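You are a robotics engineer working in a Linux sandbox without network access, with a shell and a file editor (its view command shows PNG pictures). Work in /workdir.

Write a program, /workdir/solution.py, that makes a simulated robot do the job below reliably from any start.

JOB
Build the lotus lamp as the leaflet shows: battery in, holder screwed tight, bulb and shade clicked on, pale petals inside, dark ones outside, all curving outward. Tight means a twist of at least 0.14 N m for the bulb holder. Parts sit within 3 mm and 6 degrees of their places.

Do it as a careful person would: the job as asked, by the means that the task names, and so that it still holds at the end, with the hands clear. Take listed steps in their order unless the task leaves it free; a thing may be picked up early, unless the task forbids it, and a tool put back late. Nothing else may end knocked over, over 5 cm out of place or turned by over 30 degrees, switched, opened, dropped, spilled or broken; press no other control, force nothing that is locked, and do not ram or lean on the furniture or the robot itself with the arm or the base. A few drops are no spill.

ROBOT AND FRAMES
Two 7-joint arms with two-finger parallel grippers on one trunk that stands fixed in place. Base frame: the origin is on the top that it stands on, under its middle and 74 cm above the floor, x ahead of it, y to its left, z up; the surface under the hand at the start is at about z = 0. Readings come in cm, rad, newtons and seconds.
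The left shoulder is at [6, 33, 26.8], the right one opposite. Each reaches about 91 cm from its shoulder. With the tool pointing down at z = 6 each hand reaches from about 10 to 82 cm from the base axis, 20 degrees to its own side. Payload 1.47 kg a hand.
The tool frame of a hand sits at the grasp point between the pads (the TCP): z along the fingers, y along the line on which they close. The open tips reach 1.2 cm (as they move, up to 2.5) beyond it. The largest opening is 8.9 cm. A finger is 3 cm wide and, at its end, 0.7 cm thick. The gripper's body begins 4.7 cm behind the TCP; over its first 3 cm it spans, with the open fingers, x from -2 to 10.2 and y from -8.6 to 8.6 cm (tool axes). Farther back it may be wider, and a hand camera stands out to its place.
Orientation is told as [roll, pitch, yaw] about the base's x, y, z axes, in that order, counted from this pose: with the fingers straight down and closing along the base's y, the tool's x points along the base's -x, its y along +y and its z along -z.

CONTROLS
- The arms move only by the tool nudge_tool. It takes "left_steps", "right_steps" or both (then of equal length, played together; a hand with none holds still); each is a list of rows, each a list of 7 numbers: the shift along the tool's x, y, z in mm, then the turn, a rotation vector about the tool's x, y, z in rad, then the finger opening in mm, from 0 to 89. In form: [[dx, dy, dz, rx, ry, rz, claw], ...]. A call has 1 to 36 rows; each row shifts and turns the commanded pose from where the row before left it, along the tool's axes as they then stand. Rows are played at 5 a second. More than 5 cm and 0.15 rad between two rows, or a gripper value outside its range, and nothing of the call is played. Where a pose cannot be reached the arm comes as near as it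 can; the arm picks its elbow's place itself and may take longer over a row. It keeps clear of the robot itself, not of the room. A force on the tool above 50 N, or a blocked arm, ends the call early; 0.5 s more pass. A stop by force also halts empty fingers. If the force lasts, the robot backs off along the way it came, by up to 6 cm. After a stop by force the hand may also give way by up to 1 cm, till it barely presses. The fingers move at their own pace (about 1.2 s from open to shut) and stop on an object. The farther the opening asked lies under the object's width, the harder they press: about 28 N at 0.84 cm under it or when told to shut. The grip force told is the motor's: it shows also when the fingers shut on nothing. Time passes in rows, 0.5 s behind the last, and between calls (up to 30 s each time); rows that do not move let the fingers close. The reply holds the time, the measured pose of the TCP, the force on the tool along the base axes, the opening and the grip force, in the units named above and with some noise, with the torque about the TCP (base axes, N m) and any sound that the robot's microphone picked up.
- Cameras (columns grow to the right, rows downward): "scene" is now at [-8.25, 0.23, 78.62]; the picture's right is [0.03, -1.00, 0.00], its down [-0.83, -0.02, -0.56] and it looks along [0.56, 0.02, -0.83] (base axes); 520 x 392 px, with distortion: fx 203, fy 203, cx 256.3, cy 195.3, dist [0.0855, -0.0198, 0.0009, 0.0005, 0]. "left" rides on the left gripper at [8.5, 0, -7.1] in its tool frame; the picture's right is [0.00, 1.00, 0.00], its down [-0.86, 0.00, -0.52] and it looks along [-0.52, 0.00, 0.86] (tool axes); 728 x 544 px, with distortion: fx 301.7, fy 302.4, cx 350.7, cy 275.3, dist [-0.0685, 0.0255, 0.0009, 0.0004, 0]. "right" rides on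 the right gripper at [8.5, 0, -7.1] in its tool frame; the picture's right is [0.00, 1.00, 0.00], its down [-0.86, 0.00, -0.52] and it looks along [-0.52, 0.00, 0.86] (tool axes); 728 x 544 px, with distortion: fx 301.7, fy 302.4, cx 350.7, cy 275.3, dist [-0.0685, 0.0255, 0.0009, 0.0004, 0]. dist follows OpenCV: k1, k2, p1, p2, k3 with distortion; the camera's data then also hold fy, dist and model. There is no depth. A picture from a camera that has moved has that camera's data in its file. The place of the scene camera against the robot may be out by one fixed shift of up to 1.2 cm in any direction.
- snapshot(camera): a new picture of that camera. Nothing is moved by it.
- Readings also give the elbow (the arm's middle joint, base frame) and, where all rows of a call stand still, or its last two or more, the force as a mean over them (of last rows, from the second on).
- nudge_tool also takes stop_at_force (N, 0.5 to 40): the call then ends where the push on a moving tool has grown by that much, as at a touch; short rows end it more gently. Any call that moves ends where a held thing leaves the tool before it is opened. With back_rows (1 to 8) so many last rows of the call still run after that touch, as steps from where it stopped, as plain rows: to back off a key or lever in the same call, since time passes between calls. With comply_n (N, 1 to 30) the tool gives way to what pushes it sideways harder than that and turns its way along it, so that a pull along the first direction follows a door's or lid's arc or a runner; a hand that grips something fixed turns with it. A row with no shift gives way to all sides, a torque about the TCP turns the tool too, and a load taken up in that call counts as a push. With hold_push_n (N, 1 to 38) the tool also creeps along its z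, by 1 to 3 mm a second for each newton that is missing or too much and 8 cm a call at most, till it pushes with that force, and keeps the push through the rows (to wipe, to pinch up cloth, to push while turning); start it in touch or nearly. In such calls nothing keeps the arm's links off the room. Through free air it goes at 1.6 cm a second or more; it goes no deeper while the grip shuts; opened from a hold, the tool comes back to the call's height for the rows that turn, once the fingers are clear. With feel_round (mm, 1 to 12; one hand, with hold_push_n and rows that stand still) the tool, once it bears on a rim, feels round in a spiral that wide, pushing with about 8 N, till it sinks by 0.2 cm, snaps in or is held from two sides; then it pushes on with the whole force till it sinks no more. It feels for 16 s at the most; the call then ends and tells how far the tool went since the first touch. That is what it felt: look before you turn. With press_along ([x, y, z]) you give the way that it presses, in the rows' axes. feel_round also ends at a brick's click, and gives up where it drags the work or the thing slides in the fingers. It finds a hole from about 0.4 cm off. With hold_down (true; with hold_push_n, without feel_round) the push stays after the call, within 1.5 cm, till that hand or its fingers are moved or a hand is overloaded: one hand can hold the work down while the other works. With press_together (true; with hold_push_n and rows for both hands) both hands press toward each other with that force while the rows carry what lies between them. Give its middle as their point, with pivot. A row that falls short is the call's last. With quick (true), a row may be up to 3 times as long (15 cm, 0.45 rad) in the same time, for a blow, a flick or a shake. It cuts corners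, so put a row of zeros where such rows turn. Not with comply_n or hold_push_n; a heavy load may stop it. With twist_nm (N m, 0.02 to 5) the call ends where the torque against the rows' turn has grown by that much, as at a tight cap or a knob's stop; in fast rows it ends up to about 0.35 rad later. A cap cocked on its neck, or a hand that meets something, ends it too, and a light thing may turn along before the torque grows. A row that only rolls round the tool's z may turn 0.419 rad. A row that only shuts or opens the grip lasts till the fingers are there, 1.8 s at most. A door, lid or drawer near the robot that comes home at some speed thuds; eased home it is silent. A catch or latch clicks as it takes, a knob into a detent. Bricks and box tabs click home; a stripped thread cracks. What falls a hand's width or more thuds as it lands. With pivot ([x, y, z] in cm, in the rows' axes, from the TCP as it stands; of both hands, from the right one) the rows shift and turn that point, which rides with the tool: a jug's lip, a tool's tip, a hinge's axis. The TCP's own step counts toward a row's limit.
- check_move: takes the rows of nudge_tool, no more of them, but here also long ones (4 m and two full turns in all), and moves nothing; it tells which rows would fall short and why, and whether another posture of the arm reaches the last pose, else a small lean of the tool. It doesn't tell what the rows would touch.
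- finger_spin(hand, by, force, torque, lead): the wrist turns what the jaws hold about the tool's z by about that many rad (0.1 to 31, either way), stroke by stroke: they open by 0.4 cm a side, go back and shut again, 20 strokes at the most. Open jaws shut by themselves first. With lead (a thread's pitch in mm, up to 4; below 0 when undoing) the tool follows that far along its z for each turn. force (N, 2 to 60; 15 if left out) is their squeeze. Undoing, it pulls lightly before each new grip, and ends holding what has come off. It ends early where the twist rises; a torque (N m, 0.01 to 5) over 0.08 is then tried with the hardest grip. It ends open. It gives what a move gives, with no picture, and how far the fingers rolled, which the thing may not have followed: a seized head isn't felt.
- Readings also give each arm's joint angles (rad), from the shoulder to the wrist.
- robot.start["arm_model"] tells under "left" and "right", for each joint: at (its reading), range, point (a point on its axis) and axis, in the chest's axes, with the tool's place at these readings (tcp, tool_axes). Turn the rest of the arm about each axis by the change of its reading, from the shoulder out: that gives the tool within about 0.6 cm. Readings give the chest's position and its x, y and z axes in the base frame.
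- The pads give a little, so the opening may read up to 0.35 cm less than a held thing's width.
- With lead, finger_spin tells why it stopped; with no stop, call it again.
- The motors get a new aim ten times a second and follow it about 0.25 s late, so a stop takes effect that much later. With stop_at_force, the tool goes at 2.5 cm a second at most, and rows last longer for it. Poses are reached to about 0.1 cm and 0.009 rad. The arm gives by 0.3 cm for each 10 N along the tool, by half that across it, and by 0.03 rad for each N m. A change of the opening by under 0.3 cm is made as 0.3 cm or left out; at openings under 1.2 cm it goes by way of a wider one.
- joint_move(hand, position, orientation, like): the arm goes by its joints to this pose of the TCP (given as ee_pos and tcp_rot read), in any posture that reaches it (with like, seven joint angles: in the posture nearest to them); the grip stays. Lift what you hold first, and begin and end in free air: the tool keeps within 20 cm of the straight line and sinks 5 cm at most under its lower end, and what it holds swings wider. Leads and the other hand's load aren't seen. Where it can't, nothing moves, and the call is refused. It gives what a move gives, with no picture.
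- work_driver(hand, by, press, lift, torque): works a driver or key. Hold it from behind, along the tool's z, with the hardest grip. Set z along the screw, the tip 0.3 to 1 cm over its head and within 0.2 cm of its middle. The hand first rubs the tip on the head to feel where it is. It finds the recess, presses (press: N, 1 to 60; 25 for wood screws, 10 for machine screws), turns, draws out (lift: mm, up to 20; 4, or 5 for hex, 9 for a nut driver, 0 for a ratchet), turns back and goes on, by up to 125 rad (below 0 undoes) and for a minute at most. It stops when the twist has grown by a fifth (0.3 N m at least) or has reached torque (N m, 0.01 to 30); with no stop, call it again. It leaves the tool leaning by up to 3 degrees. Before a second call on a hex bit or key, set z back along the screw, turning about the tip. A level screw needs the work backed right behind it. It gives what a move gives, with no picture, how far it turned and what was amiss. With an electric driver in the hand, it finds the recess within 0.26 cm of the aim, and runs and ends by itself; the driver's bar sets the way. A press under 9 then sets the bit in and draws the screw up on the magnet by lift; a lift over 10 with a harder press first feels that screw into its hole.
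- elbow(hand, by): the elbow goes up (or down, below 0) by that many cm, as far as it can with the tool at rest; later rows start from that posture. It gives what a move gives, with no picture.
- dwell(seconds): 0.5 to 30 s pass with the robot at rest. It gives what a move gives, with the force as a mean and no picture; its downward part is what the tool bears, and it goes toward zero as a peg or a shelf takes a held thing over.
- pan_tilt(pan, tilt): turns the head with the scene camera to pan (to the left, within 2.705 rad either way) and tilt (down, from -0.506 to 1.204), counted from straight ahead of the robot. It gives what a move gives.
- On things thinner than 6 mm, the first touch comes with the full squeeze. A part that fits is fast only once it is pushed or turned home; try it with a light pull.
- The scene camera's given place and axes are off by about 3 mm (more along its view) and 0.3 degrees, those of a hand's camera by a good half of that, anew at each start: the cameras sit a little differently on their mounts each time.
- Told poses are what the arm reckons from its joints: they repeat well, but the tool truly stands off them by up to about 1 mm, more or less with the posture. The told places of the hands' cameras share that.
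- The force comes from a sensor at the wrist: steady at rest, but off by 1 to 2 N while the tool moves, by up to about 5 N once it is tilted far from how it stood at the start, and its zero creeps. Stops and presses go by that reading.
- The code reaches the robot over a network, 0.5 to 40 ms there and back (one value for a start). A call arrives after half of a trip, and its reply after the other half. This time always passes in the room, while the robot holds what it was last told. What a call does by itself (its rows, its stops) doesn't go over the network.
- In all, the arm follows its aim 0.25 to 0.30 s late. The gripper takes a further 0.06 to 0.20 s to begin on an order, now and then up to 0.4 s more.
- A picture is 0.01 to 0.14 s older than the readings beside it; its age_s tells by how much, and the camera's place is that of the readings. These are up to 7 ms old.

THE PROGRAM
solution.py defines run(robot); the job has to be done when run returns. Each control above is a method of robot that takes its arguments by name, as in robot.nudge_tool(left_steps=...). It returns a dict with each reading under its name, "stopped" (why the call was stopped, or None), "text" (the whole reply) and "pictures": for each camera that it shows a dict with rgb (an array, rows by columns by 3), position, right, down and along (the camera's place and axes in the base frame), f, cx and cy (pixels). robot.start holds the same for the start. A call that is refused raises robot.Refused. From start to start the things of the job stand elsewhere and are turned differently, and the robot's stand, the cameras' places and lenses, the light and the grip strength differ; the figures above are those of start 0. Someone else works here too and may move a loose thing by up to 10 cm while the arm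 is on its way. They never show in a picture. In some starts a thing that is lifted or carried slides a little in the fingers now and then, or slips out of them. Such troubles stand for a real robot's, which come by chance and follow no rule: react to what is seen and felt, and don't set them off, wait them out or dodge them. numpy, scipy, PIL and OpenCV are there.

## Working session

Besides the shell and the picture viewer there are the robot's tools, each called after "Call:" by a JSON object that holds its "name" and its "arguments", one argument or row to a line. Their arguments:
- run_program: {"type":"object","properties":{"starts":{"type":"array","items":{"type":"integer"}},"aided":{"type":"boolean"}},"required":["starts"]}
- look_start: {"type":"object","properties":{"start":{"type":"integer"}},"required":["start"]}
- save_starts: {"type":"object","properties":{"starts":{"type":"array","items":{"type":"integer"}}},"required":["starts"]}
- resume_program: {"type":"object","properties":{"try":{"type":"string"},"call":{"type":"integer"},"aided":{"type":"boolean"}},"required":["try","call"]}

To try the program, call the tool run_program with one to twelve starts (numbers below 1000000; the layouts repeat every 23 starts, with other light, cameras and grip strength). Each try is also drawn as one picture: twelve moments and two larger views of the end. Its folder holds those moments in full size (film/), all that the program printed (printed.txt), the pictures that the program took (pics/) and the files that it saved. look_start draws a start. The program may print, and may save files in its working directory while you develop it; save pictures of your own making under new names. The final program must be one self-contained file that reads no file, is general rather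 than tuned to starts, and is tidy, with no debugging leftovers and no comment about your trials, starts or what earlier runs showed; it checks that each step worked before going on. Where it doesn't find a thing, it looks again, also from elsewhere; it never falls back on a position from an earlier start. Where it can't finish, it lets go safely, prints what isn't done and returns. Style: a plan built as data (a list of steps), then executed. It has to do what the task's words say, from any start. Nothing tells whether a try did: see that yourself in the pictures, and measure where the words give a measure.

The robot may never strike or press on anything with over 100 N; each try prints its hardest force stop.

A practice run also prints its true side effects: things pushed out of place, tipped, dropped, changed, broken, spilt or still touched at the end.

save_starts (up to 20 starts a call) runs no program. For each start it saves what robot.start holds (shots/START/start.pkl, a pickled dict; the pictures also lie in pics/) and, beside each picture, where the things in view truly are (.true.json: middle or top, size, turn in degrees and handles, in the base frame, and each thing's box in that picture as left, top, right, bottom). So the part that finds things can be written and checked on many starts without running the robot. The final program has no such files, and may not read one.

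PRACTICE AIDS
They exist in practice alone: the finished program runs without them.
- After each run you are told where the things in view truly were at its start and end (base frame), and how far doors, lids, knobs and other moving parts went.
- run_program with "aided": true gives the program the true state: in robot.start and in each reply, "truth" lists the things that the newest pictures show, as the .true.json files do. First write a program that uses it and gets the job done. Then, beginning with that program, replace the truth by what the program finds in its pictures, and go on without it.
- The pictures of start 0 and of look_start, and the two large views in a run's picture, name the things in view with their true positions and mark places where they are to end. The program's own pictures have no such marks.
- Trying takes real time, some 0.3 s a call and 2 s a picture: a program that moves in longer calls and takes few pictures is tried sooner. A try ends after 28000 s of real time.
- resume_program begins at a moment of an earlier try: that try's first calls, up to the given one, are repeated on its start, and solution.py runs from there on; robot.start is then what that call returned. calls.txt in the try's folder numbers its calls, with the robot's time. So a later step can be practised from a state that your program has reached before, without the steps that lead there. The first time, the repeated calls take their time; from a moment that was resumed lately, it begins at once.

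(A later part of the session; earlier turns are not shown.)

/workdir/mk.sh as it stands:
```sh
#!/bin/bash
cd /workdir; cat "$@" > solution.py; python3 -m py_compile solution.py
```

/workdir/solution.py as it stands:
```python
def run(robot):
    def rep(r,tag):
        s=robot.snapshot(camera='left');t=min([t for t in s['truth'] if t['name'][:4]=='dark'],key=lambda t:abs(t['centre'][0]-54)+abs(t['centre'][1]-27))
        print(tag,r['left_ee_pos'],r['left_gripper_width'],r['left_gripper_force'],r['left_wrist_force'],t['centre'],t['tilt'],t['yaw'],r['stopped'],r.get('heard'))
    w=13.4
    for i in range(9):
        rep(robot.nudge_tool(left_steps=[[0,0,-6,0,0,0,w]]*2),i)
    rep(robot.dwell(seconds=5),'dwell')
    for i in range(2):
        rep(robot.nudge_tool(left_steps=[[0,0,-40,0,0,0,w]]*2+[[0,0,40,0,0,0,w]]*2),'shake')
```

```bash
cd /workdir && cat src/70_plan.py; cat dev/log.py; cat dev/x11.py; cat dev/off.py; cat dev/devlib.py
```

```text
# ---------------------------------------------------------------------------- the plan

@dataclass(eq=False)
class Step:
    """One part to fit. Heights are counted from its seat."""
    title: str
    kind: Kind
    seat: np.ndarray          # the part's pose when it is home, in the frame of the lamp's base
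    rim: float                # the height at which it meets its place
    rest: float               # the height down to which it is lowered
    finish: str               # what is then done to it
    standoff: float = 0.0     # how far outside of its place it comes down, to pass the parts that are there


PLAN = [Step('battery in', BATTERY_KIND, shift(z=2.9), 2.3, 0.6, 'drop_in'),
        Step('holder screwed tight', HOLDER_KIND, shift(z=4.05), 2.3, 0.64, 'screw'),
        Step('bulb clicked on', BULB_KIND, shift(z=7.15), 0.8, 0.1, 'click'),
        Step('shade clicked on', SHADE_KIND, shift(z=7.0), 1.0, 0.1, 'click')]
PLAN += [Step(f'{kind.name} in socket {k + 1}', kind, SOCKETS[kind.shape][k] @ shift(z=-1.78), 1.78, 0.0, 'leave', standoff)
         for kind, standoff in ((PALE_KIND, 0.0), (DARK_KIND, 2.0)) for k in (0, 2, 4, 6, 1, 3, 5, 7)]

ATTEMPTS = 7
TIGHT = 0.2                   # N m
CLICK_FORCES = (10, 16, 20, 24, 28, 32)


class Builder:
    """Carries out the plan's steps and checks each."""

    def __init__(self, robot):
        self.body = Body(robot)
        self.bench = Bench(self.body)
        self.fetcher = Fetcher(self.bench)
        self.done = {}

    def carry_out(self, step):
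        """Tries the step until it has worked; whether it has."""
        trouble = None
        for attempt in range(ATTEMPTS):
            try:
                if trouble:
                    self.recover(trouble, attempt)
                arm = self.fetcher.fetch(Thing(step.kind, self.bench.base @ step.seat))
                self.lower(arm, step, self.bring(arm, step))
                self.note_fitted(step, getattr(self, step.finish)(arm, step))
                return True
            except Trouble as error:
                trouble = error
                print(f'{step.title}: {trouble}')
        return False

    def note_fitted(self, step, thing):
        self.bench.loose.remove(thing)
        thing.pose = self.bench.base @ step.seat
        self.bench.fitted.append(thing)
        self.bench.update()
        self.done[step] = thing

    def stand_back(self):
        """Takes the hands back from what they are at, and returns the spots where a part was lost."""
        spots = []
        for arm in self.bench.arms:
            arm.target = arm.pose
            if arm.held and not arm.holds:
                arm.held = None
                spots.append(arm.pose[:3, 3])
        for arm in sorted(self.bench.arms, key=lambda arm: bool(arm.held)):
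            if not arm.held and arm.holds:
                arm.grip(arm.width + 1.2)
            if arm.room(arm.joints[None])[0] < 1.5:
                arm.slide(arm.pose @ shift(z=-8), step=1.5)
        return spots

    def recover(self, trouble, attempt):
        """Gets the hands clear and finds out afresh what the trouble has put in doubt."""
        for spot in self.stand_back() + ([trouble.spot] if isinstance(trouble, Changed) else []):
            self.bench.search(spot)
        if isinstance(trouble, Missing):
            self.bench.survey(30 + 3 * (attempt % 2), 2 * attempt - 2)
        for arm in self.bench.arms:
            if arm.held and attempt % 3 == 0:
                self.fetcher.put_down(arm)
            elif arm.held and arm.grasp.by_end:
                self.show(arm)

    def show(self, arm):
        """Has the other hand's camera see how the part sits in the hand."""
        arm.other.rest()
        spot = self.bench.base @ shift(0, 12 * arm.side, 20)
        arm.choose([[spot @ turn(EZ, yaw) @ inverse(arm.held.pose)] for yaw in (0, np.pi, 0.5, -0.5, 2.6, -2.6)])
        middle, views = carry(arm.pose, arm.held.middle), [arm.look()]
        for side in ((0, 1), (0.5, 0.85), (-0.5, 0.85)):
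            if len(views) < 2:
                view = arm.other.watch(middle + (19 * side[0], -19 * side[1] * arm.side, 9), middle, (0, np.pi))
                views += [view] if view else []
        arm.measure(views)

    def tool_over(self, arm, seat, height, standoff=0.0):
        return self.bench.base @ seat @ shift(0, standoff, height) @ inverse(arm.held.pose)

    def bring(self, arm, step):
        """Carries the part to just over its place; returns the seat, turned as suits the arm."""
        bench = self.bench
        seats = [step.seat @ turn(EZ, angle) for angle in ([0] if step.kind.is_petal else np.arange(0, 6.2, 0.5))]
        top = max([thing.points[:, 2].max() for thing in bench.fitted] + [6])
        heights = [top + 2 - step.seat[2, 3]] + [8, 5.5] * (step.standoff > 0)
        options = list(itertools.product(heights, seats))
        for _ in range(3):
            arm.other.rest()
            paths = [[self.tool_over(arm, seat, height, step.standoff), self.tool_over(arm, seat, 0)] for height, seat in options]
            best = arm.choose(paths, [-0.2 * height for height, _ in options])
            if best is None:
                raise Trouble(f'the {arm.name} hand finds no way to the lamp')
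            seat = options[best][1]
            if arm.slipped(arm.look()):
                self.show(arm)
                continue
            near = step.rim + 1.2
            arm.slide(self.tool_over(arm, seat, near, step.standoff), self.tool_over(arm, seat, near), step=2, must=True)
            view = arm.look()
            if not arm.slipped(view):
                bench.follow_base(view.behind([Thing(step.kind, arm.pose @ arm.held.pose)]))
                return seat
            arm.slide(self.tool_over(arm, seat, near, step.standoff), paths[best][0], step=2, must=True)
            self.show(arm)
        raise Trouble(f'the {step.kind.name} keeps sliding in the fingers')

    def lower(self, arm, step, seat):
        """Lets the part down into its place, feeling round for it if it lands on the rim."""
        def height():
            arm.check()
            return (inverse(self.bench.base @ seat) @ arm.pose @ arm.held.pose)[2, 3] - step.rest

        near = self.tool_over(arm, seat, step.rim + 1.2)
        arm.slide(self.tool_over(arm, seat, step.rim + 0.6))
        arm.feel(self.tool_over(arm, seat, step.rest - 0.25), 4, 4)
        if height() > 0.35:
            arm.push(8, 3, feel_round=4, press_along=(-arm.pose[2, :3]).tolist())
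        if height() > 0.35:
            arm.slide(shift(z=1) @ arm.pose, near, step=1)
            top = shift(z=11) @ self.tool_over(arm, seat, step.rim + 1.2, step.standoff)
            arm.slide(self.tool_over(arm, seat, step.rim + 1.2, step.standoff), top, step=2)
            raise Trouble(f'the {step.kind.name} does not go in')

    def touch(self, arm, step, forces=()):
        """Sets the shut fingertips on the part and presses till it clicks; returns how far above its seat it then is."""
        top = self.bench.base @ step.seat @ shift(z=step.kind.shape.points[:, 2].max())
        on_top = aim(-EZ, arm.pose[:3, 0], top[:3, 3]) @ shift(z=-tip_reach(0))
        above = shift(z=step.rim + 1.2) @ on_top
        arm.slide(shift(z=above[2, 3] - arm.target[2, 3]) @ arm.target, above, step=1.5, must=True)
        arm.grip(0)
        arm.feel(shift(z=-0.6) @ on_top, 3, 1.6)
        height, snaps = arm.pose[2, 3] - on_top[2, 3], self.body.snaps
        for force in forces if -0.45 < height < 0.45 else ():
            arm.push(force, 8)
            if self.body.snaps > snaps:
                break
        arm.slide(shift(z=1.5) @ arm.target, step=0.4)
        arm.slide(shift(z=6) @ on_top, opening=FULL_OPEN)
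        return height

    def expect_seated(self, step, thing, height):
        if not -0.45 < height < 0.35:
            thing.pose = shift(z=max(height, 0)) @ self.bench.base @ step.seat
            raise Changed(f'the {step.kind.name} is not at its height', thing.middle)

    def drop_in(self, arm, step):
        thing = self.bench.release(arm)
        self.expect_seated(step, thing, self.touch(arm, step))
        return thing

    def screw(self, arm, step):
        thing = self.bench.release(arm)
        spins = (self.body.call('finger_spin', hand=arm.name, by=11, force=25, torque=TIGHT, lead=2) for _ in range(4))
        tight = any('torque asked' in str(reply['stopped']) for reply in spins)
        arm.target, arm.opening = arm.pose, arm.width
        height = self.touch(arm, step)
        self.expect_seated(step, thing, height)
        if not tight:
            raise Changed('the holder does not come tight', thing.middle)
        return thing

    def click(self, arm, step):
        snaps = self.body.snaps
        thing = self.bench.release(arm)
        self.expect_seated(step, thing, self.touch(arm, step, CLICK_FORCES))
        if self.body.snaps == snaps:
            raise Changed(f'the {step.kind.name} does not click', thing.middle)
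        return thing

    def leave(self, arm, step):
        thing = self.bench.release(arm)
        arm.slide(arm.target @ shift(z=-5), step=1.5)
        arm.slide(shift(z=4) @ arm.target, opening=FULL_OPEN)
        if not self.in_place(step, [arm.look()]):
            raise Changed(f'the {step.kind.name} does not stand in its socket', thing.middle)
        return thing

    def in_place(self, step, views):
        home = Thing(step.kind, self.bench.base @ step.seat)
        seen = settle(home, views, (10, 6, 4, 2, 2), (0.2, 0.05))
        return seen.support > 0.25 and filled(seen, views)[1] > 0.5 and np.linalg.norm(seen.middle - home.middle) < 0.8

    def stand_down(self):
        """Leaves the hands empty and clear of the lamp."""
        self.stand_back()
        for arm in self.bench.arms:
            if arm.held:
                self.fetcher.put_down(arm)
            arm.rest()


def run(robot):
    builder = Builder(robot)
    try:
        builder.bench.locate()
        builder.bench.survey()
        for step in PLAN:
            if not builder.carry_out(step):
                break
        builder.stand_down()
    except Trouble as trouble:
        print(trouble)
    left = [step.title for step in PLAN if step not in builder.done]
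    print(f'Not done: {", ".join(left)}.' if left else 'The lamp is built.')

# ---- logging of the program's own findings (development only)
import os
SPY = None
def terr(thing, pose=None):
    pose = np.eye(4) if pose is None else pose
    T = pose @ thing.pose; mid = carry(T, thing.kind.shape.middle)
    c = [t for t in SPY.truth or [] if t['name'][:4] == thing.kind.name[:4]]
    if not c: return ''
    t = min(c, key=lambda t: np.linalg.norm(mid - t['centre']))
    return f'err{mid - t["centre"]} dtilt{np.degrees(np.arccos(np.clip(T[2,2],-1,1))) - t.get("tilt", 0):.0f}' + (f' dyaw{(np.degrees(np.arctan2(T[1,0],T[0,0])) - t["yaw"] + 180) % 360 - 180:.0f}' if thing.kind.is_petal else '')
def dump(tag, **k):
    with open('things.pk', 'ab') as f: pickle.dump(dict(k, tag=tag, n=SPY.n), f)
def wrap(cls, name, before=None, after=None):
    f = getattr(cls, name)
    def g(*a, **k):
        if before: before(*a, **k)
        r = f(*a, **k)
        if after: after(r, *a, **k)
        return r
    setattr(cls, name, g)
def rv(T): return np.degrees(unspin(T[:3, :3])).round(0)
wrap(Builder, 'carry_out', lambda s, st: print(f'RES ==== {st.title} t{s.body.reply["clock"]} cpu{time.process_time():.0f}'))
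wrap(Builder, 'recover', lambda s, t, a: print(f'RES !!!! {type(t).__name__} {t}'))
wrap(Fetcher, 'pick', lambda s, arm, th, g, path: print(f'RES pick {arm.name} {th.kind.name} {th.middle} w{g.width:.1f}/{g.opening:.1f} at{inverse(g.hold)[:3,3]} tilt{np.arccos(-g.pose[2,2]):.2f} m{g.merit:.2f} end{g.by_end}'))
wrap(Fetcher, 'put_down', lambda s, arm: print('RES put_down'))
wrap(Fetcher, 'hand_over', lambda s, arm: print('RES hand_over'))
wrap(Builder, 'show', lambda s, arm: print('RES show'))
def _stocked(r, s, views, centre, span, margin):
    print(f'RES stock {centre} {[sum(t.kind is k for t in s.loose) for k in KINDS]} cpu{time.process_time():.0f} mem{resource.getrusage(0).ru_maxrss//1024}')
    dump('stock', base=s.base, loose=[(t.kind.name, t.pose, t.support) for t in s.loose], views=[v.n for v in views if v], centre=centre, span=span)
    if not os.path.exists('found.pk'): pickle.dump((s.base, [(t.kind.name, t.pose, t.support) for t in s.loose]), open('found.pk', 'wb'))
wrap(Bench, 'take_stock', None, _stocked)
def _located(r, s):
    print('RES base', s.base[:3, 3], rv(s.base), [a.offset for a in s.arms])
    pickle.dump((s.base, {a.name: (a.mount, a.offset) for a in s.arms}), open('cal.pk', 'wb'))
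wrap(Bench, 'locate', None, _located)
_fb = Bench.follow_base
def _follow(s, view):
    b = s.base; _fb(s, view); print('RES base moved', (s.base - b)[:3, 3], rv(inverse(b) @ s.base), 'same' * (b is s.base))
Bench.follow_base = _follow
_settle = settle
def settle(thing, views, *a, **k):
    r = _settle(thing, views, *a, **k)
    who = sys._getframe(1).f_code.co_name
    if who not in ('confirm', 'standing_petals', '<listcomp>', '<genexpr>'):
        print(f'RES   {who} s{r.support:.2f} fill{filled(r, views[-1:])[1]:.2f} d{r.middle - thing.middle} r{rv(inverse(thing.pose) @ r.pose)} {terr(r)}')
        dump(who, kind=thing.kind.name, before=thing.pose, after=r.pose, views=[v.n for v in views])
    return r
_fih = fit_in_hand
def fit_in_hand(thing, views, play):
    r = _fih(thing, views, play); fr = sys._getframe(1); arm = fr.f_locals['self']
    print(f'RES   {fr.f_back.f_code.co_name}.{fr.f_code.co_name} {len(views)}v s{r.support:.2f} foot{(r.pose - thing.pose)[:3,3]} r{rv(r.pose @ inverse(thing.pose))} {terr(r, arm.pose)}')
    dump('hand', kind=thing.kind.name, before=thing.pose, after=r.pose, views=[v.n for v in views], tool=arm.pose, play=play, arm=arm.name)
    return r
wrap(Arm, 'feel', None, lambda r, s, *a, **k: print(f'RES   feel short{r:.2f} F{s.force}'))
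wrap(Builder, 'touch', None, lambda r, s, *a, **k: print(f'RES   touch height{r:.2f} snaps{s.body.snaps}'))
wrap(Builder, 'lower', None, lambda r, s, arm, st, seat: print(f'RES   lowered {(inverse(s.bench.base @ seat) @ arm.pose @ arm.held.pose)[:3,3]} F{arm.force} w{arm.width}'))
_sq = Fetcher.squeeze
def _squeeze(arm, kind, width):
    r = _sq(arm, kind, width); print(f'RES   squeeze {r} w{arm.width}/{width:.2f} g{arm.grip_force}'); return r
Fetcher.squeeze = staticmethod(_squeeze)
_run = run
START = int(os.getcwd().split('start')[-1])
def run(robot):
    global SPY, PLAN
    SPY = robot = Spy(robot)
    PLAN = subset(PLAN)
    try: _run(robot)
    except Exception: print('RES EXC', traceback.format_exc())
    print(f'RES end cpu{time.process_time():.0f} mem{resource.getrusage(0).ru_maxrss//1024}')
    sys.stdout = robot.out
    L = open('log.txt').read().split('\n')
    print(sum('====' in l for l in L), 'steps', sum('!!!!' in l for l in L), 'troubles', 'EXC' * any('RES EXC' in l for l in L), L[-3][:60], L[-2])
ATTEMPTS = 3
def subset(P):
    return P[:4] if START in (1, 4, 19) else P[4:7] + P[12:15]
"""offline helpers: loads src/*.py"""
import glob,pickle,sys,time,json
for _f in sorted(glob.glob('/workdir/src/*.py')): exec(compile(open(_f).read(),_f,'exec'))
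from scipy.optimize import least_squares
np.set_printoptions(precision=2,suppress=True,linewidth=180)
def pk(f): return pickle.load(open(f,'rb'))
def vw(f,mount=np.eye(4),cut=328):
    v=View(pk('/workdir/runs/'+f+'.pkl'),mount); v.free[cut:]=0; v.framed=v.free; v.name=f; return v
def dpose(d): return frame(spin(d[3:6]),d[:3])
def show(v,items,half=(90,70),sc=2,c=None):
    if c is None: c=v.project(carry(items[0][1],items[0][0].middle))
    x0,y0=np.clip(np.array(c)-half,0,np.array([728,544])-2*np.array(half)).astype(int)
    im=cv2.resize(v.rgb[y0:y0+2*half[1],x0:x0+2*half[0],::-1],None,fx=sc,fy=sc,interpolation=cv2.INTER_CUBIC)
    for it in items:
        for u in (outline(v,it[0],it[1])[1]-[x0,y0]+.5)*sc-.5: cv2.circle(im,(int(u[0]*16),int(u[1]*16)),12,it[2] if len(it)>2 else (0,255,0),-1,cv2.LINE_AA,4)
    return im
def mont(ims,cols,out='a'):
    h=max(i.shape[0] for i in ims);w=max(i.shape[1] for i in ims)
    ims=[cv2.copyMakeBorder(i,0,h-i.shape[0],0,w-i.shape[1],0) for i in ims]
    while len(ims)%cols: ims.append(np.zeros_like(ims[0]))
    cv2.imwrite(f'/workdir/v/{out}.png',np.vstack([np.hstack(ims[i:i+cols]) for i in range(0,len(ims),cols)]))
def fit_shape(make,x,sig,groups,iters=(8,6,4,3,2,2,2),psig=(3,3,3,.5,.5,.5)):
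    """groups: [(pose,[views])]; returns x, poses"""
    x=np.array(x,float);x0=x.copy();poses=[g[0] for g in groups];n=len(x)
    for reach in iters:
        sh=make(x);obs=[];(ed,shr)=sh.mark_edges;mid=shift(*sh.middle)
        for gi,(g,T) in enumerate(zip(groups,poses)):
            for v in g[1]:
                m,p,nr,mat=outline(v,sh,T)
                if len(m)==0: continue
                m=cKDTree(sh.marks).query(m)[1]
                d,w=find_edges(v,p,nr,mat,reach);obs.append((gi,v,ed[m],shr[m],p+d[:,None]*nr,nr,w))
        def res(y):
            P=make(y[:n]).points;r=[]
            for gi,v,e,s,t,nr,w in obs:
                T=poses[gi]@mid@dpose(y[n+6*gi:])@inverse(mid);r.append(w*((v.project(carry(T,P[e[:,0]]*(1-s)+P[e[:,1]]*s))-t)*nr).sum(1))
            return np.r_[np.concatenate(r),.3*(y[:n]-x0)/sig,.3*y[n:]/np.tile(psig,len(poses))]
        s=least_squares(res,np.r_[x,np.zeros(6*len(poses))],loss='cauchy',f_scale=reach/4,max_nfev=12);x=s.x[:n]
        poses=[T@mid@dpose(s.x[n+6*i:])@inverse(mid) for i,T in enumerate(poses)]
    print(np.round(x,2).tolist(),'med',np.median(abs(s.fun)))
    return x,poses
def tri(vs,uvs):
    A=np.zeros((3,3));b=np.zeros(3)
    for v,uv in zip(vs,uvs):
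        d=v.rays([uv])[0];M=np.eye(3)-np.outer(d,d);A+=M;b+=M@v.place
    return np.linalg.solve(A,b)
def lv(f,w=None,w2=None):
    d=pk(f if f.startswith('/') else '/workdir/runs/'+f+'.pkl');v=View.__new__(View);v.__dict__.update(d);v.tint=np.zeros(3,np.float32) if 'tint' not in d else d['tint']
    if 'hands' not in d:
        v.framed=np.zeros_like(v.free);v.framed[5:495,5:-5]=1;v.hands=[];v.slack=.06;v.add_hand(v.tool,w or 8.9,True)
        if w2: v.add_hand(v.other,w2,False)
    v.name=f;return v
def stream(f):
    out=[]
    with open(f,'rb') as f:
        while True:
            try: out.append(pickle.load(f))
            except Exception: return out
def metas(run):
    out=stream(f'/workdir/runs/{run}/views.pk')
    fs=sorted(glob.glob(f'/workdir/runs/{run}/pics/*.json'),key=lambda f:int(f.split('/')[-1].split('_')[0]));fs=[f for f in fs if 'true' not in f and '/000_' not in f]
    js=[json.load(open(f))['position'] for f in fs];i=0
    for m in out:
        for j in range(i,len(fs)):
            if m['cam'] in fs[j][-11:] and np.abs(np.subtract(js[j],m['told'][:3,3])).max()<.25: m['file']=fs[j][:-4]+'png';i=j+1;break
    return out
KD={k.name:k for k in KINDS}
class Run:
    def __init__(s,run):
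        s.run=glob.glob(f'/workdir/runs/*{run}')[-1].split('/')[-1];s.m={m['n']:m for m in metas(s.run)};s.things=stream(f'/workdir/runs/{s.run}/things.pk')
    def view(s,n): return mkview(s.run,s.m[n])
    def at(s,n,tag=None): return [t for t in s.things if t['n']==n and tag in(None,t['tag'])]
    def pic(s,n,half=(110,90),sc=2,i=-1,k=-1,plain=False):
        t=s.at(n)[i];v=s.view(t['views'][k]);T=t.get('tool',np.eye(4));sh=KD[t['kind']].shape
        im=show(v,[] if plain else [(sh,T@t['after'])],half,sc,v.project(carry(T@t['after'],sh.middle)));cv2.putText(im,f'{s.run[9:]}#{n}',(4,14),0,.5,(255,255,0),1);return im
def mkview(run,m,off=0):
    v=View.__new__(View);v.__dict__.update(m);v.free=cv2.imdecode(m['png'],0);v.framed=np.zeros_like(v.free);v.framed[5:495,5:-5]=1
    v.rgb=np.ascontiguousarray(cv2.imread(m['file'])[...,::-1]);return v
def survey(run,n=23):
    ms=metas(run)[:n];vs=[mkview(run,m) for m in ms]
    try: base,cal=pk(f'/workdir/runs/{run}/cal.pk')
    except FileNotFoundError: return None,vs,[]
    if run.startswith('021'):
        try: base,cal=pk(f'/workdir/runs/{run}/cal2.pk')
        except FileNotFoundError:
            base[2,3]=0;c={h:calibrate(base,[v for v in vs[:6] if v.cam==h]) for h in('left','right')};base=blend(c['left'][0],c['right'][0],.5)
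            cal={h:(m,(base-b)[:3,3]) for h,(b,m) in c.items()};pickle.dump((base,cal),open(f'/workdir/runs/{run}/cal2.pk','wb'));print(cal['left'][1],base[:3,3])
        for v in vs: v.pose=shift(*cal[v.cam][1])@v.told@cal[v.cam][0]
    for v in vs: v.balance(carry(base,BOARD))
    tr={}
    for m in ms:
        for t in m['truth'] or []: tr[(t['name'],round(t['centre'][0]),round(t['centre'][1]))]=t
    out=[]
    for t in tr.values():
        if not any(t['name']==o['name'] and np.linalg.norm(np.subtract(t['centre'],o['centre']))<.3 for o in out): out.append(t)
    return base,vs,out
RUNS=[f'021_start{s}' for s in(1,4,7,12,13,19)]

# ======== development aids (not part of the final program)
import sys, time, pickle, warnings, traceback, resource
warnings.filterwarnings('ignore')
np.set_printoptions(precision=2, suppress=True, linewidth=170)
class Spy:
    """Logs every call to log.txt."""
    def __init__(s, robot):
        s.r = robot; s.start = robot.start; s.Refused = robot.Refused; s.n = 0; s.truth = None
        s.out = sys.stdout; sys.stdout = open('log.txt', 'w', buffering=1)
    def __getattr__(s, name):
        f = getattr(s.r, name)
        def g(**k):
            s.n += 1
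            try: r = f(**k)
            except s.Refused as e:
                print(f'#{s.n} {name} REFUSED {e}'); raise
            s.truth = r.get('truth')
            if name == 'snapshot': print(f'#{s.n} snap {k["camera"]} cpu{time.process_time():.0f}'); return r
            if 'clock' not in r: return r
            hs = [h for h in ('left', 'right') if h + '_steps' in k or k.get('hand') == h]
            opt = {a: b for a, b in k.items() if not a.endswith('_steps') and a not in ('hand', 'position', 'orientation', 'like')}
            extra = [l for l in r['text'].split('\n') if not l.startswith(('left_', 'right_', 'chest', 'head', 'clock', 'left joints', 'right joints', 'truth'))]
            print(f'#{s.n} t{r["clock"]} {name[:5]}', *[f'{h[0].upper()} {r[h+"_ee_pos"]} {r[h+"_tcp_rot"]} F{r[h+"_wrist_force"]} w{r[h+"_gripper_width"]} g{r[h+"_gripper_force"]}' + (f' q{np.round(r[h+"_joint angles"],1)}' if name=='joint_move' else '') for h in hs], opt or '', ' | '.join(extra)[:330])
            s.last = r
            return r
        return g
_look = Arm.look
def _saved_look(self):
    v = _look(self); r = self.body.robot
    meta = {k: x for k, x in v.__dict__.items() if k not in ('rgb', 'free', 'framed')}
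    meta.update(n=r.n, cam=self.name, tool=self.pose, width=self.width, truth=r.truth, png=cv2.imencode('.png', v.free)[1])
    v.n = r.n
    with open('views.pk', 'ab') as f: pickle.dump(meta, f)
    return v
Arm.look = _saved_look
```

```bash
cd /workdir
grep -nE "RES|stopped|heard|leant|REFUSED" runs/022_start4/log.txt | sed -n '/bulb clicked/,$p' | cut -c1-220 | head -70
```

```text
134:RES ==== bulb clicked on t228.8 cpu20
135:RES pick right bulb [59.56 -4.03  1.89] w1.6/3.0 at[-1.83  0.01  0.27] tilt0.00 m1.99 endFalse
138:RES   pick s0.84 fill0.89 d[ 0.09 -0.02 -0.18] r[-0. -1. -0.] 
142:RES   pick s0.80 fill0.89 d[-0.04 -0.02 -0.03] r[-0.  1.  0.] 
145:RES   feel short0.00 F[-0.5  0.   1.5]
147:RES   squeeze True w1.56/1.58 g16.8
150:RES hand_over
153:RES   hand_over.measure 1v s0.63 foot[-0.16 -0.01  0.04] r[179.  -0. -17.] 
157:RES   hand_over.measure 2v s0.64 foot[ 0.   -0.   -0.01] r[-0. -0. -0.] 
160:RES   feel short0.00 F[-0.1 -0.1  0. ]
162:RES   squeeze True w1.92/2.00 g16.5
168:RES   hand_over.measure 2v s0.58 foot[-0.15 -0.   -0.15] r[ -7.  -2. 150.] 
172:RES   bring.slipped 1v s0.36 foot[-1.27  0.   -0.4 ] r[ -0. -29.  -0.] 
173:RES show
178:RES   show.measure 2v s0.54 foot[ 0.14  0.   -0.  ] r[-0.  4. -0.] 
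182:RES   bring.slipped 1v s0.33 foot[-0.05  0.    0.04] r[ 0. -0.  0.] 
183:RES   slipped.measure 1v s0.32 foot[-0.  0.  0.] r[ 0. -0.  0.] 
186:RES   bring.slipped 1v s0.34 foot[0.03 0.   0.01] r[-0.  1.  0.] 
187:RES   slipped.measure 1v s0.33 foot[0.01 0.   0.  ] r[-0.  0.  0.] 
188:RES base moved [0.04 0.01 0.  ] [ 0.  0. -0.] 
190:#138 t273.7 nudge L [43.91, 2.03, 12.02] [-0.003, 0.035, 2.997] F[-0.4, 0.0, 0.1] w1.92 g16.7 {'stop_at_force': 4} stopped in row 7 (left hand): the force on the tool changed by as much as was asked; the commanded po
191:RES   feel short0.76 F[-0.4  0.   0.1]
193:RES   lowered [ 0.21 -0.12 -0.4 ] F[-1.6 -0.2  8.4] w1.88
197:#143 t297.8 nudge L [43.94, 2.16, 14.24] [-0.004, 0.002, 2.999] F[-0.1, 0.2, 1.0] w0.0 g22.0 {'stop_at_force': 3} stopped in row 7 (left hand): the force on the tool changed by as much as was asked; the commanded pos
198:RES   feel short0.71 F[-0.1  0.2  1. ]
207:RES   touch height0.10 snaps0
209:RES !!!! Changed the bulb does not click
218:RES stock [43.83  2.23] [0, 0, 0, 1, 8, 8] cpu26 mem276
220:RES !!!! Missing no bulb is to be seen
259:RES stock [43.02  2.07] [0, 0, 0, 1, 8, 8] cpu44 mem285
263:RES end cpu44 mem285
```

```bash
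cd /workdir && ls runs | tr '\n' ' '; ls runs/017_start0 runs/016_start0; cat runs/017_start0/log.txt | cut -c1-250 | tail -60; ls dev
```

```text
002_start1 004_start0 005_start0 006_start10 006_start19 006_start2 006_start3 007_start3 008_start0 009_start0 010_start0 011_start0 012_start0 013_start0 014_start0 015_start0 016_start0 017_start0 018_start0 019_start1 020_start1 021_start1 021_start12 021_start13 021_start19 021_start4 021_start7 022_start1 022_start12 022_start13 022_start19 022_start4 022_start7 023_start12 runs/016_start0:
calls.txt
film
film.png
log.txt
pics
printed.txt
pull.pkl
solution.py

runs/017_start0:
calls.txt
film
film.png
log.txt
pics
pressed.pkl
printed.txt
pull.pkl
solution.py
up.pkl
up2.pkl
#1 t242.5 nudge R [44.03, -2.94, 11.9] [0.0, -0.002, -2.33] F[-0.3, 0.3, -0.1] w1.91 g16.8  
#2 t243.7 nudge R [44.03, -2.94, 11.9] [0.0, -0.002, -2.33] F[-0.5, 0.4, 0.0] w2.96 g0.0  
#3 t245.1 nudge R [44.02, -2.96, 15.39] [0.0, -0.002, -2.328] F[0.0, 0.0, 0.0] w2.96 g0.1  
#4 snap right
#5 t246.3 nudge R [44.02, -2.96, 15.37] [0.0, -0.002, -2.332] F[0.0, 0.2, -0.4] w0.0 g22.7  
#6 snap right
#7 t249.5 nudge R [44.02, -2.92, 14.25] [0.0, -0.002, -2.332] F[-0.3, 0.2, 0.3] w0.0 g21.6 {'stop_at_force': 3} stopped in row 13 (right hand): the force on the tool changed by as much as was asked; the commanded pose now lies on the row's line, as f
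RES touch [44.02 -2.92 14.25] 11.824136013499785
#8 t251.7 nudge R [44.26, -2.84, 14.19] [0.002, 0.007, -2.332] F[-0.3, 0.0, 10.4] w0.0 g22.5 {'hold_push_n': 10} 
RES tip press 10 [44.26 -2.84 14.19] [-0.3  0.  10.4] [-0.02 -0.02  0.  ] 0.0 22.5 None ['stopped', 'text', 'clock', 'chest position', 'chest axes', 'head pan, tilt', 'pictures']
#9 t253.9 nudge R [44.21, -2.82, 14.11] [0.0, 0.007, -2.332] F[-3.1, -1.3, 16.2] w0.0 g22.1 {'hold_push_n': 16} heard: snap
RES tip press 16 [44.21 -2.82 14.11] [-3.1 -1.3 16.2] [-0.08  0.05 -0.01] 0.0 22.1 snap ['stopped', 'text', 'clock', 'chest position', 'chest axes', 'head pan, tilt', 'heard', 'pictures']
#10 snap right
#11 t255.7 nudge R [44.01, -2.99, 16.11] [0.002, -0.003, -2.331] F[-0.3, -0.1, -0.3] w0.0 g22.6  
#12 t257.1 nudge R [44.02, -2.99, 16.1] [0.002, -0.003, -2.331] F[-0.4, 0.3, -0.1] w3.0 g0.0  
#13 t258.6 nudge R [44.1, -2.92, 11.78] [0.002, -0.003, -2.331] F[0.0, 0.1, 0.0] w3.0 g0.0  
#14 t260.4 nudge R [44.06, -2.89, 11.76] [-0.002, -0.001, -2.332] F[-0.7, 0.7, 0.0] w1.91 g16.6  
#15 t261.2 nudge R [44.06, -2.9, 11.77] [-0.002, -0.001, -2.332] F[1.1, 1.5, -4.6] w1.91 g17.1  
RES 0.01 [ 1.1  1.5 -4.6]
#16 t262.0 nudge R [44.02, -2.92, 11.77] [-0.002, -0.003, -2.332] F[1.1, 1.2, -7.5] w1.91 g16.8  
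RES 0.01 [ 1.1  1.2 -7.5]
#17 snap right
base0.npy
c1.py
cal0.pk
col.pk
devlib.py
e1.py
e2.py
e3.py
e4.py
e5.py
ed.py
fake.py
lab.pk
lib0.py
log.py
m_base.py
m_fing.py
m_fix.py
m_lay.py
m_leaf.py
m_parts.py
m_parts2.py
m_petal.py
m_petal2.py
m_petal3.py
m_petal4.py
meas.py
mont.py
off.py
petal0.npz
petal1.npz
t_base.py
t_bd.py
t_c.py
t_cal.py
t_col.py
t_f2.py
t_find.py
t_g2.py
t_gr.py
t_hand.py
t_lab.py
t_ov.py
t_plan.py
t_reach.py
t_show.py
t_sock.py
t_st.py
t_w.py
t_w2.py
tp.py
v1.py
x1.py
x10.py
x11.py
x12.py
x2.py
x3.py
x4.py
x5.py
x6.py
x6h.py
x7.py
x8.py
x9.py
xlib.py
```

```bash
cd /workdir && sed -n '183,210p' runs/022_start4/log.txt | cut -c1-420; echo; grep -n "" runs/022_start1/log.txt | sed -n '/bulb clicked/,$p' | grep -A24 "base moved" | cut -c1-420 | head -40
```

```text
RES   slipped.measure 1v s0.32 foot[-0.  0.  0.] r[ 0. -0.  0.] 
#135 t270.9 nudge L [43.91, 2.07, 13.46] [-0.002, 0.035, 2.997] F[0.2, 0.1, 0.1] w1.92 g15.9  
#136 snap left cpu21
RES   bring.slipped 1v s0.34 foot[0.03 0.   0.01] r[-0.  1.  0.] 
RES   slipped.measure 1v s0.33 foot[0.01 0.   0.  ] r[-0.  0.  0.] 
RES base moved [0.04 0.01 0.  ] [ 0.  0. -0.] 
#137 t271.8 nudge L [43.9, 2.04, 12.81] [-0.002, 0.035, 2.997] F[-0.1, 0.2, 0.1] w1.92 g15.8  
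#138 t273.7 nudge L [43.91, 2.03, 12.02] [-0.003, 0.035, 2.997] F[-0.4, 0.0, 0.1] w1.92 g16.7 {'stop_at_force': 4} stopped in row 7 (left hand): the force on the tool changed by as much as was asked; the commanded pose now lies on the row's line, as far along as the tool got
RES   feel short0.76 F[-0.4  0.   0.1]
#139 t291.0 nudge L [43.75, 2.22, 11.01] [0.002, 0.031, 3.0] F[-1.6, -0.2, 8.4] w1.88 g16.2 {'hold_push_n': 8, 'feel_round': 4, 'press_along': [-0.034992854604336196, 0.0029981581903284586, 0.99938306528283]} the left tool went since the first touch: [-0.21, 0.22, -0.54]
RES   lowered [ 0.21 -0.12 -0.4 ] F[-1.6 -0.2  8.4] w1.88
#140 t293.1 nudge L [43.74, 2.18, 11.11] [0.002, 0.031, 3.0] F[0.2, 0.1, 0.2] w3.04 g0.1  
#141 t294.6 nudge L [44.02, 2.21, 15.76] [-0.004, 0.002, 2.999] F[-0.2, -0.1, 0.2] w3.04 g0.0  
#142 t296.0 nudge L [44.03, 2.22, 15.75] [-0.004, 0.002, 2.999] F[0.0, 0.1, 0.3] w0.0 g21.6  
#143 t297.8 nudge L [43.94, 2.16, 14.24] [-0.004, 0.002, 2.999] F[-0.1, 0.2, 1.0] w0.0 g22.0 {'stop_at_force': 3} stopped in row 7 (left hand): the force on the tool changed by as much as was asked; the commanded pose now lies on the row's line, as far along as the tool got
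RES   feel short0.71 F[-0.1  0.2  1. ]
#144 t300.0 nudge L [44.14, 1.97, 14.2] [0.0, 0.007, 2.999] F[-0.1, 0.1, 9.6] w0.0 g21.9 {'hold_push_n': 10} 
#145 t302.1 nudge L [44.16, 1.87, 14.12] [0.003, 0.01, 2.997] F[-0.5, -0.2, 16.1] w0.0 g21.8 {'hold_push_n': 16} 
#146 t304.3 nudge L [44.19, 1.84, 14.11] [0.005, 0.012, 2.997] F[-0.9, 0.4, 20.1] w0.0 g22.1 {'hold_push_n': 20} 
#147 t306.4 nudge L [44.26, 1.77, 14.13] [0.005, 0.014, 2.998] F[-1.5, 2.1, 24.5] w0.0 g21.9 {'hold_push_n': 24} 
#148 t308.6 nudge L [44.28, 1.77, 14.12] [0.005, 0.014, 2.997] F[-1.9, 2.1, 27.9] w0.0 g21.6 {'hold_push_n': 28} 
#149 t310.8 nudge L [44.32, 1.77, 14.12] [0.005, 0.014, 2.997] F[-3.6, 3.9, 32.8] w0.0 g21.2 {'hold_push_n': 32} 
#150 t312.1 nudge L [44.08, 2.16, 14.23] [0.0, 0.002, 3.006] F[-0.6, -0.1, 5.8] w0.0 g21.7  
#151 t313.3 nudge L [44.0, 2.11, 19.86] [-0.004, -0.003, 3.0] F[-0.4, 1.1, 0.1] w6.28 g0.0  
RES   touch height0.10 snaps0
bulb clicked on: the bulb does not click
RES !!!! Changed the bulb does not click
#152 t314.7 nudge L [34.08, -3.68, 21.13] [-0.121, 0.419, 3.1] F[0.1, 0.3, 0.0] w8.88 g0.1  

219:RES base moved [ 0.   -0.05  0.  ] [ 0.  0. -1.] 
220:#158 t301.2 nudge R [43.91, 2.05, 12.86] [-0.002, 0.012, 2.99] F[0.4, 0.1, 0.1] w1.92 g17.4  
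221:#159 t302.9 nudge R [43.99, 2.02, 12.18] [-0.002, 0.012, 2.99] F[0.5, -0.1, 0.1] w1.92 g17.7 {'stop_at_force': 4} stopped in row 6 (right hand): the force on the tool changed by as much as was asked; the commanded pose now lies on the row's line, as far along as the tool got
222:RES   feel short0.84 F[ 0.5 -0.1  0.1]
223:#160 t320.2 nudge R [44.37, 1.33, 11.39] [-0.016, 0.016, 2.997] F[-0.5, 7.8, 5.3] w1.92 g17.4 {'hold_push_n': 8, 'feel_round': 4, 'press_along': [-0.011999712002073594, 0.0019998546684909246, 0.999926001008661]} the right tool went since the first touch: [0.36, -0.71, -0.31]
224:RES   lowered [-0.56  0.54 -0.1 ] F[-0.5  7.8  5.3] w1.92
225:#161 t321.8 nudge R [44.36, 1.33, 11.38] [-0.014, 0.017, 2.997] F[0.4, 0.1, 0.1] w3.15 g0.1  
226:#162 t323.4 nudge R [44.23, 1.44, 15.64] [0.014, 0.0, 2.988] F[0.8, -0.1, 0.7] w3.15 g0.0  
227:#163 t324.8 nudge R [44.23, 1.44, 15.63] [0.014, 0.0, 2.988] F[0.8, -0.1, 0.6] w0.0 g20.9  
228:#164 t326.5 nudge R [44.26, 1.44, 14.4] [0.014, 0.0, 2.988] F[0.5, 0.3, 0.7] w0.0 g21.1 {'stop_at_force': 3} stopped in row 6 (right hand): the force on the tool changed by as much as was asked; the commanded pose now lies on the row's line, as far along as the tool got
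229:RES   feel short1.02 F[0.5 0.3 0.7]
230:#165 t328.6 nudge R [44.41, 1.55, 14.35] [0.005, 0.005, 2.988] F[0.3, 0.0, 10.0] w0.0 g21.4 {'hold_push_n': 10} 
231:#166 t330.8 nudge R [44.55, 1.69, 14.3] [0.0, 0.005, 2.99] F[0.5, 0.5, 15.2] w0.0 g21.1 {'hold_push_n': 16} 
232:#167 t333.0 nudge R [44.67, 1.77, 14.32] [-0.004, 0.007, 2.989] F[-0.6, -0.7, 21.3] w0.0 g21.1 {'hold_push_n': 20} 
233:#168 t335.2 nudge R [44.67, 1.8, 14.32] [-0.005, 0.009, 2.988] F[-0.7, -1.0, 24.0] w0.0 g20.8 {'hold_push_n': 24} 
234:#169 t337.4 nudge R [44.69, 1.82, 14.28] [-0.005, 0.009, 2.988] F[-2.0, -2.4, 27.7] w0.0 g20.9 {'hold_push_n': 28} 
235:#170 t339.5 nudge R [44.72, 1.83, 14.27] [-0.009, 0.01, 2.988] F[-2.4, -2.4, 31.9] w0.0 g20.6 {'hold_push_n': 32} 
236:#171 t340.9 nudge R [44.44, 1.59, 14.34] [0.002, 0.004, 2.988] F[0.6, 0.2, 10.5] w0.0 g20.7  
237:#172 t342.0 nudge R [44.02, 1.88, 19.48] [0.01, -0.01, 3.0] F[0.8, 0.2, 0.2] w6.1 g0.0  
238:RES   touch height0.26 snaps0
239:bulb clicked on: the bulb does not click
240:RES !!!! Changed the bulb does not click
241:#173 t343.6 joint R [40.05, -38.06, 27.94] [-0.004, -0.007, 1.995] F[0.6, 0.0, 0.0] w8.84 g0.1 q[ 0.4 -0.5 -0.5  2.3 -0.2  1.3  1.2]  
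242:#174 t346.2 joint L [40.19, 0.83, 22.16] [-0.084, 0.224, 1.541] F[-0.2, 0.0, 0.1] w8.88 g0.1 q[ 0.7 -0.1 -0.   2.3  0.2  0.8 -1. ]  
243:#175 snap left cpu26
```

```bash
cd /workdir && for r in 014 015 016; do echo == $r; cut -c1-230 runs/${r}_start0/log.txt | tail -32; done
```

```text
== 014
#101 t330.3 nudge R [44.12, -2.87, 13.34] [0.002, 0.004, -2.618] F[-4.8, -3.3, 14.1] w4.33 g17.2  
RES shade 6.10 part at [0.13 0.1  7.01] F [-4.8 -3.3 14.1] T [-0.06  0.06 -0.03] w 4.33 17.2
#102 t331.1 nudge R [44.13, -2.85, 13.3] [0.001, 0.005, -2.618] F[-5.5, -4.0, 15.9] w4.33 g17.0  
RES shade 6.00 part at [0.14 0.13 6.97] F [-5.5 -4.  15.9] T [-0.01  0.03 -0.04] w 4.33 17.0
#103 t331.9 nudge R [44.18, -2.82, 13.19] [0.001, 0.005, -2.618] F[-5.2, -3.5, 16.2] w4.33 g17.4  
RES shade 5.90 part at [0.19 0.16 6.86] F [-5.2 -3.5 16.2] T [-0.03  0.01 -0.05] w 4.33 17.4
#104 t332.7 nudge R [44.2, -2.81, 13.14] [0.002, 0.007, -2.62] F[-3.8, -3.3, 16.0] w4.33 g16.9  
RES shade 5.80 part at [0.23 0.17 6.81] F [-3.8 -3.3 16. ] T [-0.08  0.03 -0.04] w 4.33 16.9
#105 t333.5 nudge R [44.22, -2.79, 13.05] [0.002, 0.007, -2.62] F[-3.6, -3.3, 16.6] w4.33 g17.0  
RES shade 5.70 part at [0.25 0.19 6.72] F [-3.6 -3.3 16.6] T [-0.07  0.03 -0.06] w 4.33 17.0
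#106 t334.3 nudge R [44.24, -2.78, 12.98] [0.002, 0.007, -2.62] F[-3.5, -3.1, 16.8] w4.33 g17.1  
RES shade 5.60 part at [0.27 0.2  6.65] F [-3.5 -3.1 16.8] T [-0.09  0.03 -0.07] w 4.33 17.1
#107 t335.4 nudge R [44.25, -2.77, 12.96] [0.002, 0.007, -2.618] F[-2.1, -1.7, 11.8] w4.33 g17.0  
RES shade pull 5.90 part at [0.28 0.21 6.63] F [-2.1 -1.7 11.8] T [-0.05 -0.07 -0.03] w 4.33 17.0
#108 t336.6 nudge R [44.25, -2.78, 13.0] [0.002, 0.007, -2.618] F[-0.9, -0.9, 8.7] w4.33 g16.7  
RES shade pull 6.10 part at [0.28 0.2  6.67] F [-0.9 -0.9  8.7] T [ 0.03 -0.13  0.  ] w 4.33 16.7
#109 t337.8 nudge R [44.21, -2.8, 13.04] [0.002, 0.007, -2.618] F[0.4, 0.4, 4.5] w4.33 g16.8  
RES shade pull 6.30 part at [0.24 0.18 6.71] F [0.4 0.4 4.5] T [ 0.03 -0.2  -0.01] w 4.33 16.8
#110 t338.8 nudge R [44.19, -2.82, 13.04] [0.002, 0.009, -2.618] F[1.9, 1.2, 2.4] w4.33 g16.0  
RES shade pull 6.50 part at [0.23 0.17 6.71] F [1.9 1.2 2.4] T [ 0.07 -0.24  0.01] w 4.33 16.0
#111 t340.8 nudge R [44.22, -2.81, 12.97] [0.002, 0.007, -2.618] F[-0.8, -1.0, 10.3] w4.33 g17.0  
#112 snap right
#113 t342.9 nudge R [44.21, -2.81, 13.06] [0.002, 0.009, -2.618] F[-0.3, -0.3, -0.4] w5.54 g0.0  
#114 t344.1 nudge R [44.01, -2.93, 20.24] [-0.001, 0.0, -2.618] F[-0.2, -0.1, 0.0] w5.54 g0.1  
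#115 snap right
#116 t347.9 joint R [43.95, -7.6, 21.53] [0.337, 0.485, -0.623] F[-0.6, 0.1, -0.9] w5.54 g0.1 q[ 0.3 -0.   0.1  2.2  0.7  1.1 -2.5]  
#117 t349.3 nudge R [43.95, -7.6, 21.53] [0.337, 0.485, -0.623] F[-0.7, 0.0, -0.9] w8.89 g0.0  
#118 snap right
#119 t351.3 nudge R [46.8, -4.4, 22.03] [-0.248, 0.346, -1.662] F[-0.3, -0.2, -0.6] w8.89 g0.1  
#120 snap right
RES shadein moved (np.float64(0.10788815494047678), np.float64(0.004931460580272346)) 0.9530621810896812 [44.09 -2.91  7.14] [ 0. -0.  1.]
#121 t353.2 joint R [40.03, -36.03, 29.97] [0.005, 0.002, -0.801] F[-0.7, -0.1, -0.6] w8.89 g0.0 q[ 0.5 -0.5 -0.5  2.3 -0.2  1.4 -2.2]  
== 015
#87 t366.7 nudge R [44.12, -2.86, 13.22] [0.0, 0.007, -2.617] F[-7.7, -5.3, 20.2] w4.33 g27.4 {'hold_push_n': 20} heard: snap
RES shade press 20 [44.12 -2.86 13.22] [-7.7 -5.3 20.2] 
#88 t367.4 nudge R [44.12, -2.85, 13.22] [0.0, 0.007, -2.617] F[-7.4, -5.6, 20.0] w4.33 g27.5  
RES s20 start [44.12 -2.85 13.22] [-7.4 -5.6 20. ] 4.33 27.5
#89 t368.4 nudge R [44.09, -2.87, 13.22] [0.002, 0.009, -2.618] F[-7.4, -6.8, 18.7] w4.33 g27.6  
RES s20 pull 0.15 0.0 [-7.4 -6.8 18.7]
#90 t369.4 nudge R [44.09, -2.87, 13.22] [0.002, 0.009, -2.618] F[-5.3, -3.7, 14.8] w4.33 g27.7  
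RES s20 pull 0.3 0.0 [-5.3 -3.7 14.8]
#91 t370.4 nudge R [44.1, -2.86, 13.22] [0.002, 0.009, -2.618] F[-4.5, -2.5, 12.9] w4.33 g27.8  
RES s20 pull 0.45 0.0 [-4.5 -2.5 12.9]
#92 t372.0 nudge R [44.11, -2.86, 13.21] [0.002, 0.009, -2.618] F[-7.6, -5.3, 20.6] w4.33 g27.2  
#93 t374.6 nudge R [44.19, -2.83, 13.04] [0.004, 0.009, -2.618] F[-7.6, -6.5, 25.2] w4.33 g27.7 {'hold_push_n': 26} 
RES shade press 26 [44.19 -2.83 13.04] [-7.6 -6.5 25.2] 
#94 t375.4 nudge R [44.2, -2.83, 13.04] [0.004, 0.009, -2.618] F[-7.5, -6.6, 25.1] w4.33 g28.0  
RES s26 start [44.2  -2.83 13.04] [-7.5 -6.6 25.1] 4.33 28.0
#95 t376.4 nudge R [44.2, -2.83, 13.03] [0.0, 0.01, -2.618] F[-6.8, -5.5, 23.4] w4.33 g27.3  
RES s26 pull 0.15 -0.009999999999999787 [-6.8 -5.5 23.4]
#96 t377.3 nudge R [44.2, -2.83, 13.03] [0.0, 0.01, -2.618] F[-5.8, -4.1, 19.6] w4.33 g27.9  
RES s26 pull 0.3 -0.009999999999999787 [-5.8 -4.1 19.6]
#97 t378.3 nudge R [44.21, -2.83, 13.03] [0.0, 0.012, -2.618] F[-4.5, -3.8, 17.8] w4.33 g27.8  
RES s26 pull 0.45 -0.009999999999999787 [-4.5 -3.8 17.8]
#98 t379.9 nudge R [44.22, -2.82, 13.01] [0.0, 0.012, -2.618] F[-8.0, -6.4, 25.4] w4.33 g27.3  
#99 t381.9 nudge R [44.22, -2.82, 13.02] [0.0, 0.014, -2.618] F[-0.6, -0.2, 0.1] w5.5 g0.0  
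#100 t382.9 nudge R [44.07, -2.96, 19.54] [0.004, 0.002, -2.618] F[-0.4, 0.1, -0.8] w5.5 g0.1  
#101 snap right
#102 t386.7 joint R [43.92, -7.62, 21.5] [0.332, 0.489, -0.625] F[-0.8, -0.1, -1.4] w5.5 g0.1 q[ 0.3 -0.  -0.   2.2  0.7  1.1 -2.5]  
#103 t388.1 nudge R [43.93, -7.62, 21.51] [0.332, 0.489, -0.625] F[-0.4, -0.1, -1.1] w8.89 g0.0  
#104 snap right
#105 t390.1 nudge R [46.82, -4.37, 22.04] [-0.249, 0.346, -1.658] F[0.1, 0.2, -0.7] w8.89 g0.1  
#106 snap right
RES shadein moved (np.float64(0.19457144153475128), np.float64(0.004019957244803123)) 0.9631315717027567 [44.17 -2.82  7.05] [ 0. -0.  1.]
#107 t392.1 joint R [40.04, -35.99, 30.05] [0.0, 0.0, -0.799] F[-0.2, 0.4, -0.3] w8.89 g0.1 q[ 0.5 -0.5 -0.5  2.3 -0.2  1.4 -2.2]  
== 016
#1 t267.6 nudge R [44.2, -2.81, 11.62] [0.005, 0.007, -2.337] F[-3.1, -2.4, 16.0] w1.91 g28.3  
RES 0.0 [-3.1 -2.4 16. ]
#2 t268.4 nudge R [44.2, -2.81, 11.62] [0.003, 0.007, -2.337] F[-1.5, -1.6, 12.4] w1.91 g28.4  
RES 0.0 [-1.5 -1.6 12.4]
#3 t269.1 nudge R [44.2, -2.82, 11.62] [0.003, 0.007, -2.337] F[0.0, 0.1, 8.2] w1.91 g28.7  
RES 0.0 [0.  0.1 8.2]
#4 t269.9 nudge R [44.19, -2.85, 11.68] [0.003, 0.007, -2.337] F[1.0, 0.8, 5.8] w1.91 g27.6  
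RES 0.06 [1.  0.8 5.8]
#5 t270.7 nudge R [44.15, -2.89, 11.7] [0.003, 0.003, -2.337] F[0.9, 1.4, 3.9] w1.91 g28.3  
RES 0.08 [0.9 1.4 3.9]
#6 t271.5 nudge R [44.07, -2.96, 11.74] [0.001, 0.002, -2.337] F[1.4, 2.0, 0.7] w1.91 g27.9  
RES 0.12 [1.4 2.  0.7]
#7 t272.3 nudge R [44.02, -2.98, 11.87] [0.002, -0.002, -2.337] F[-0.5, 0.2, 0.3] w1.91 g28.3  
RES 0.25 [-0.5  0.2  0.3]
#8 t273.1 nudge R [44.04, -2.96, 12.08] [0.002, 0.0, -2.337] F[0.0, 0.1, -0.2] w1.91 g27.9  
RES 0.46 [ 0.   0.1 -0.2]
#9 t273.8 nudge R [44.05, -2.98, 12.31] [0.002, 0.0, -2.337] F[-0.1, 0.0, 0.3] w1.91 g27.8  
RES 0.69 [-0.1  0.   0.3]
#10 snap right
```

```bash
cd /workdir && cat dev/x12.py; echo ------; cat dev/ed.py; echo -----; sed -n '135,155p' runs/022_start4/calls.txt | cut -c1-150; ls runs/022_start4/film; cat mk.sh
```

```text
def run(robot):
    def rep(r,tag):
        s=robot.snapshot(camera='left');t=min([t for t in s['truth'] if t['name'][:4]=='dark'],key=lambda t:abs(t['centre'][0]-54)+abs(t['centre'][1]-27))
        print(tag,r['left_ee_pos'],r['left_gripper_width'],r['left_gripper_force'],r['left_wrist_force'],t['centre'],t['tilt'],t['yaw'],r['stopped'],r.get('heard'))
    w=13.4
    for i in range(9):
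        rep(robot.nudge_tool(left_steps=[[0,0,-6,0,0,0,w]]*2),i)
    rep(robot.dwell(seconds=5),'dwell')
    for i in range(2):
        rep(robot.nudge_tool(left_steps=[[0,0,-40,0,0,0,w]]*2+[[0,0,40,0,0,0,w]]*2),'shake')
------
def sub(p,a,b):
    p='/workdir/'+p;s=open(p).read();assert s.count(a)==1,(p,a,s.count(a));open(p,'w').write(s.replace(a,b))
def between(p,a,b,new):
    p='/workdir/'+p;s=open(p).read();i=s.index(a);j=s.index(b,i+1) if b else len(s);open(p,'w').write(s[:i]+new+s[j:])
-----
135 270.9 s nudge_tool
136 270.9 s snapshot
137 271.8 s nudge_tool
138 273.7 s nudge_tool
139 291.0 s nudge_tool
140 293.1 s nudge_tool
141 294.6 s nudge_tool
142 296.0 s nudge_tool
143 297.8 s nudge_tool
144 300.0 s nudge_tool
145 302.1 s nudge_tool
146 304.3 s nudge_tool
147 306.4 s nudge_tool
148 308.6 s nudge_tool
149 310.8 s nudge_tool
150 312.1 s nudge_tool
151 313.3 s nudge_tool
152 314.7 s nudge_tool
153 314.7 s snapshot
154 315.9 s nudge_tool
155 315.9 s snapshot
00_0s.png
01_17s.png
02_30s.png
03_48s.png
04_79s.png
05_97s.png
06_111s.png
07_132s.png
08_233s.png
09_291s.png
10_325s.png
11_381s.png
#!/bin/bash
cd /workdir; cat "$@" > solution.py; python3 -m py_compile solution.py
```

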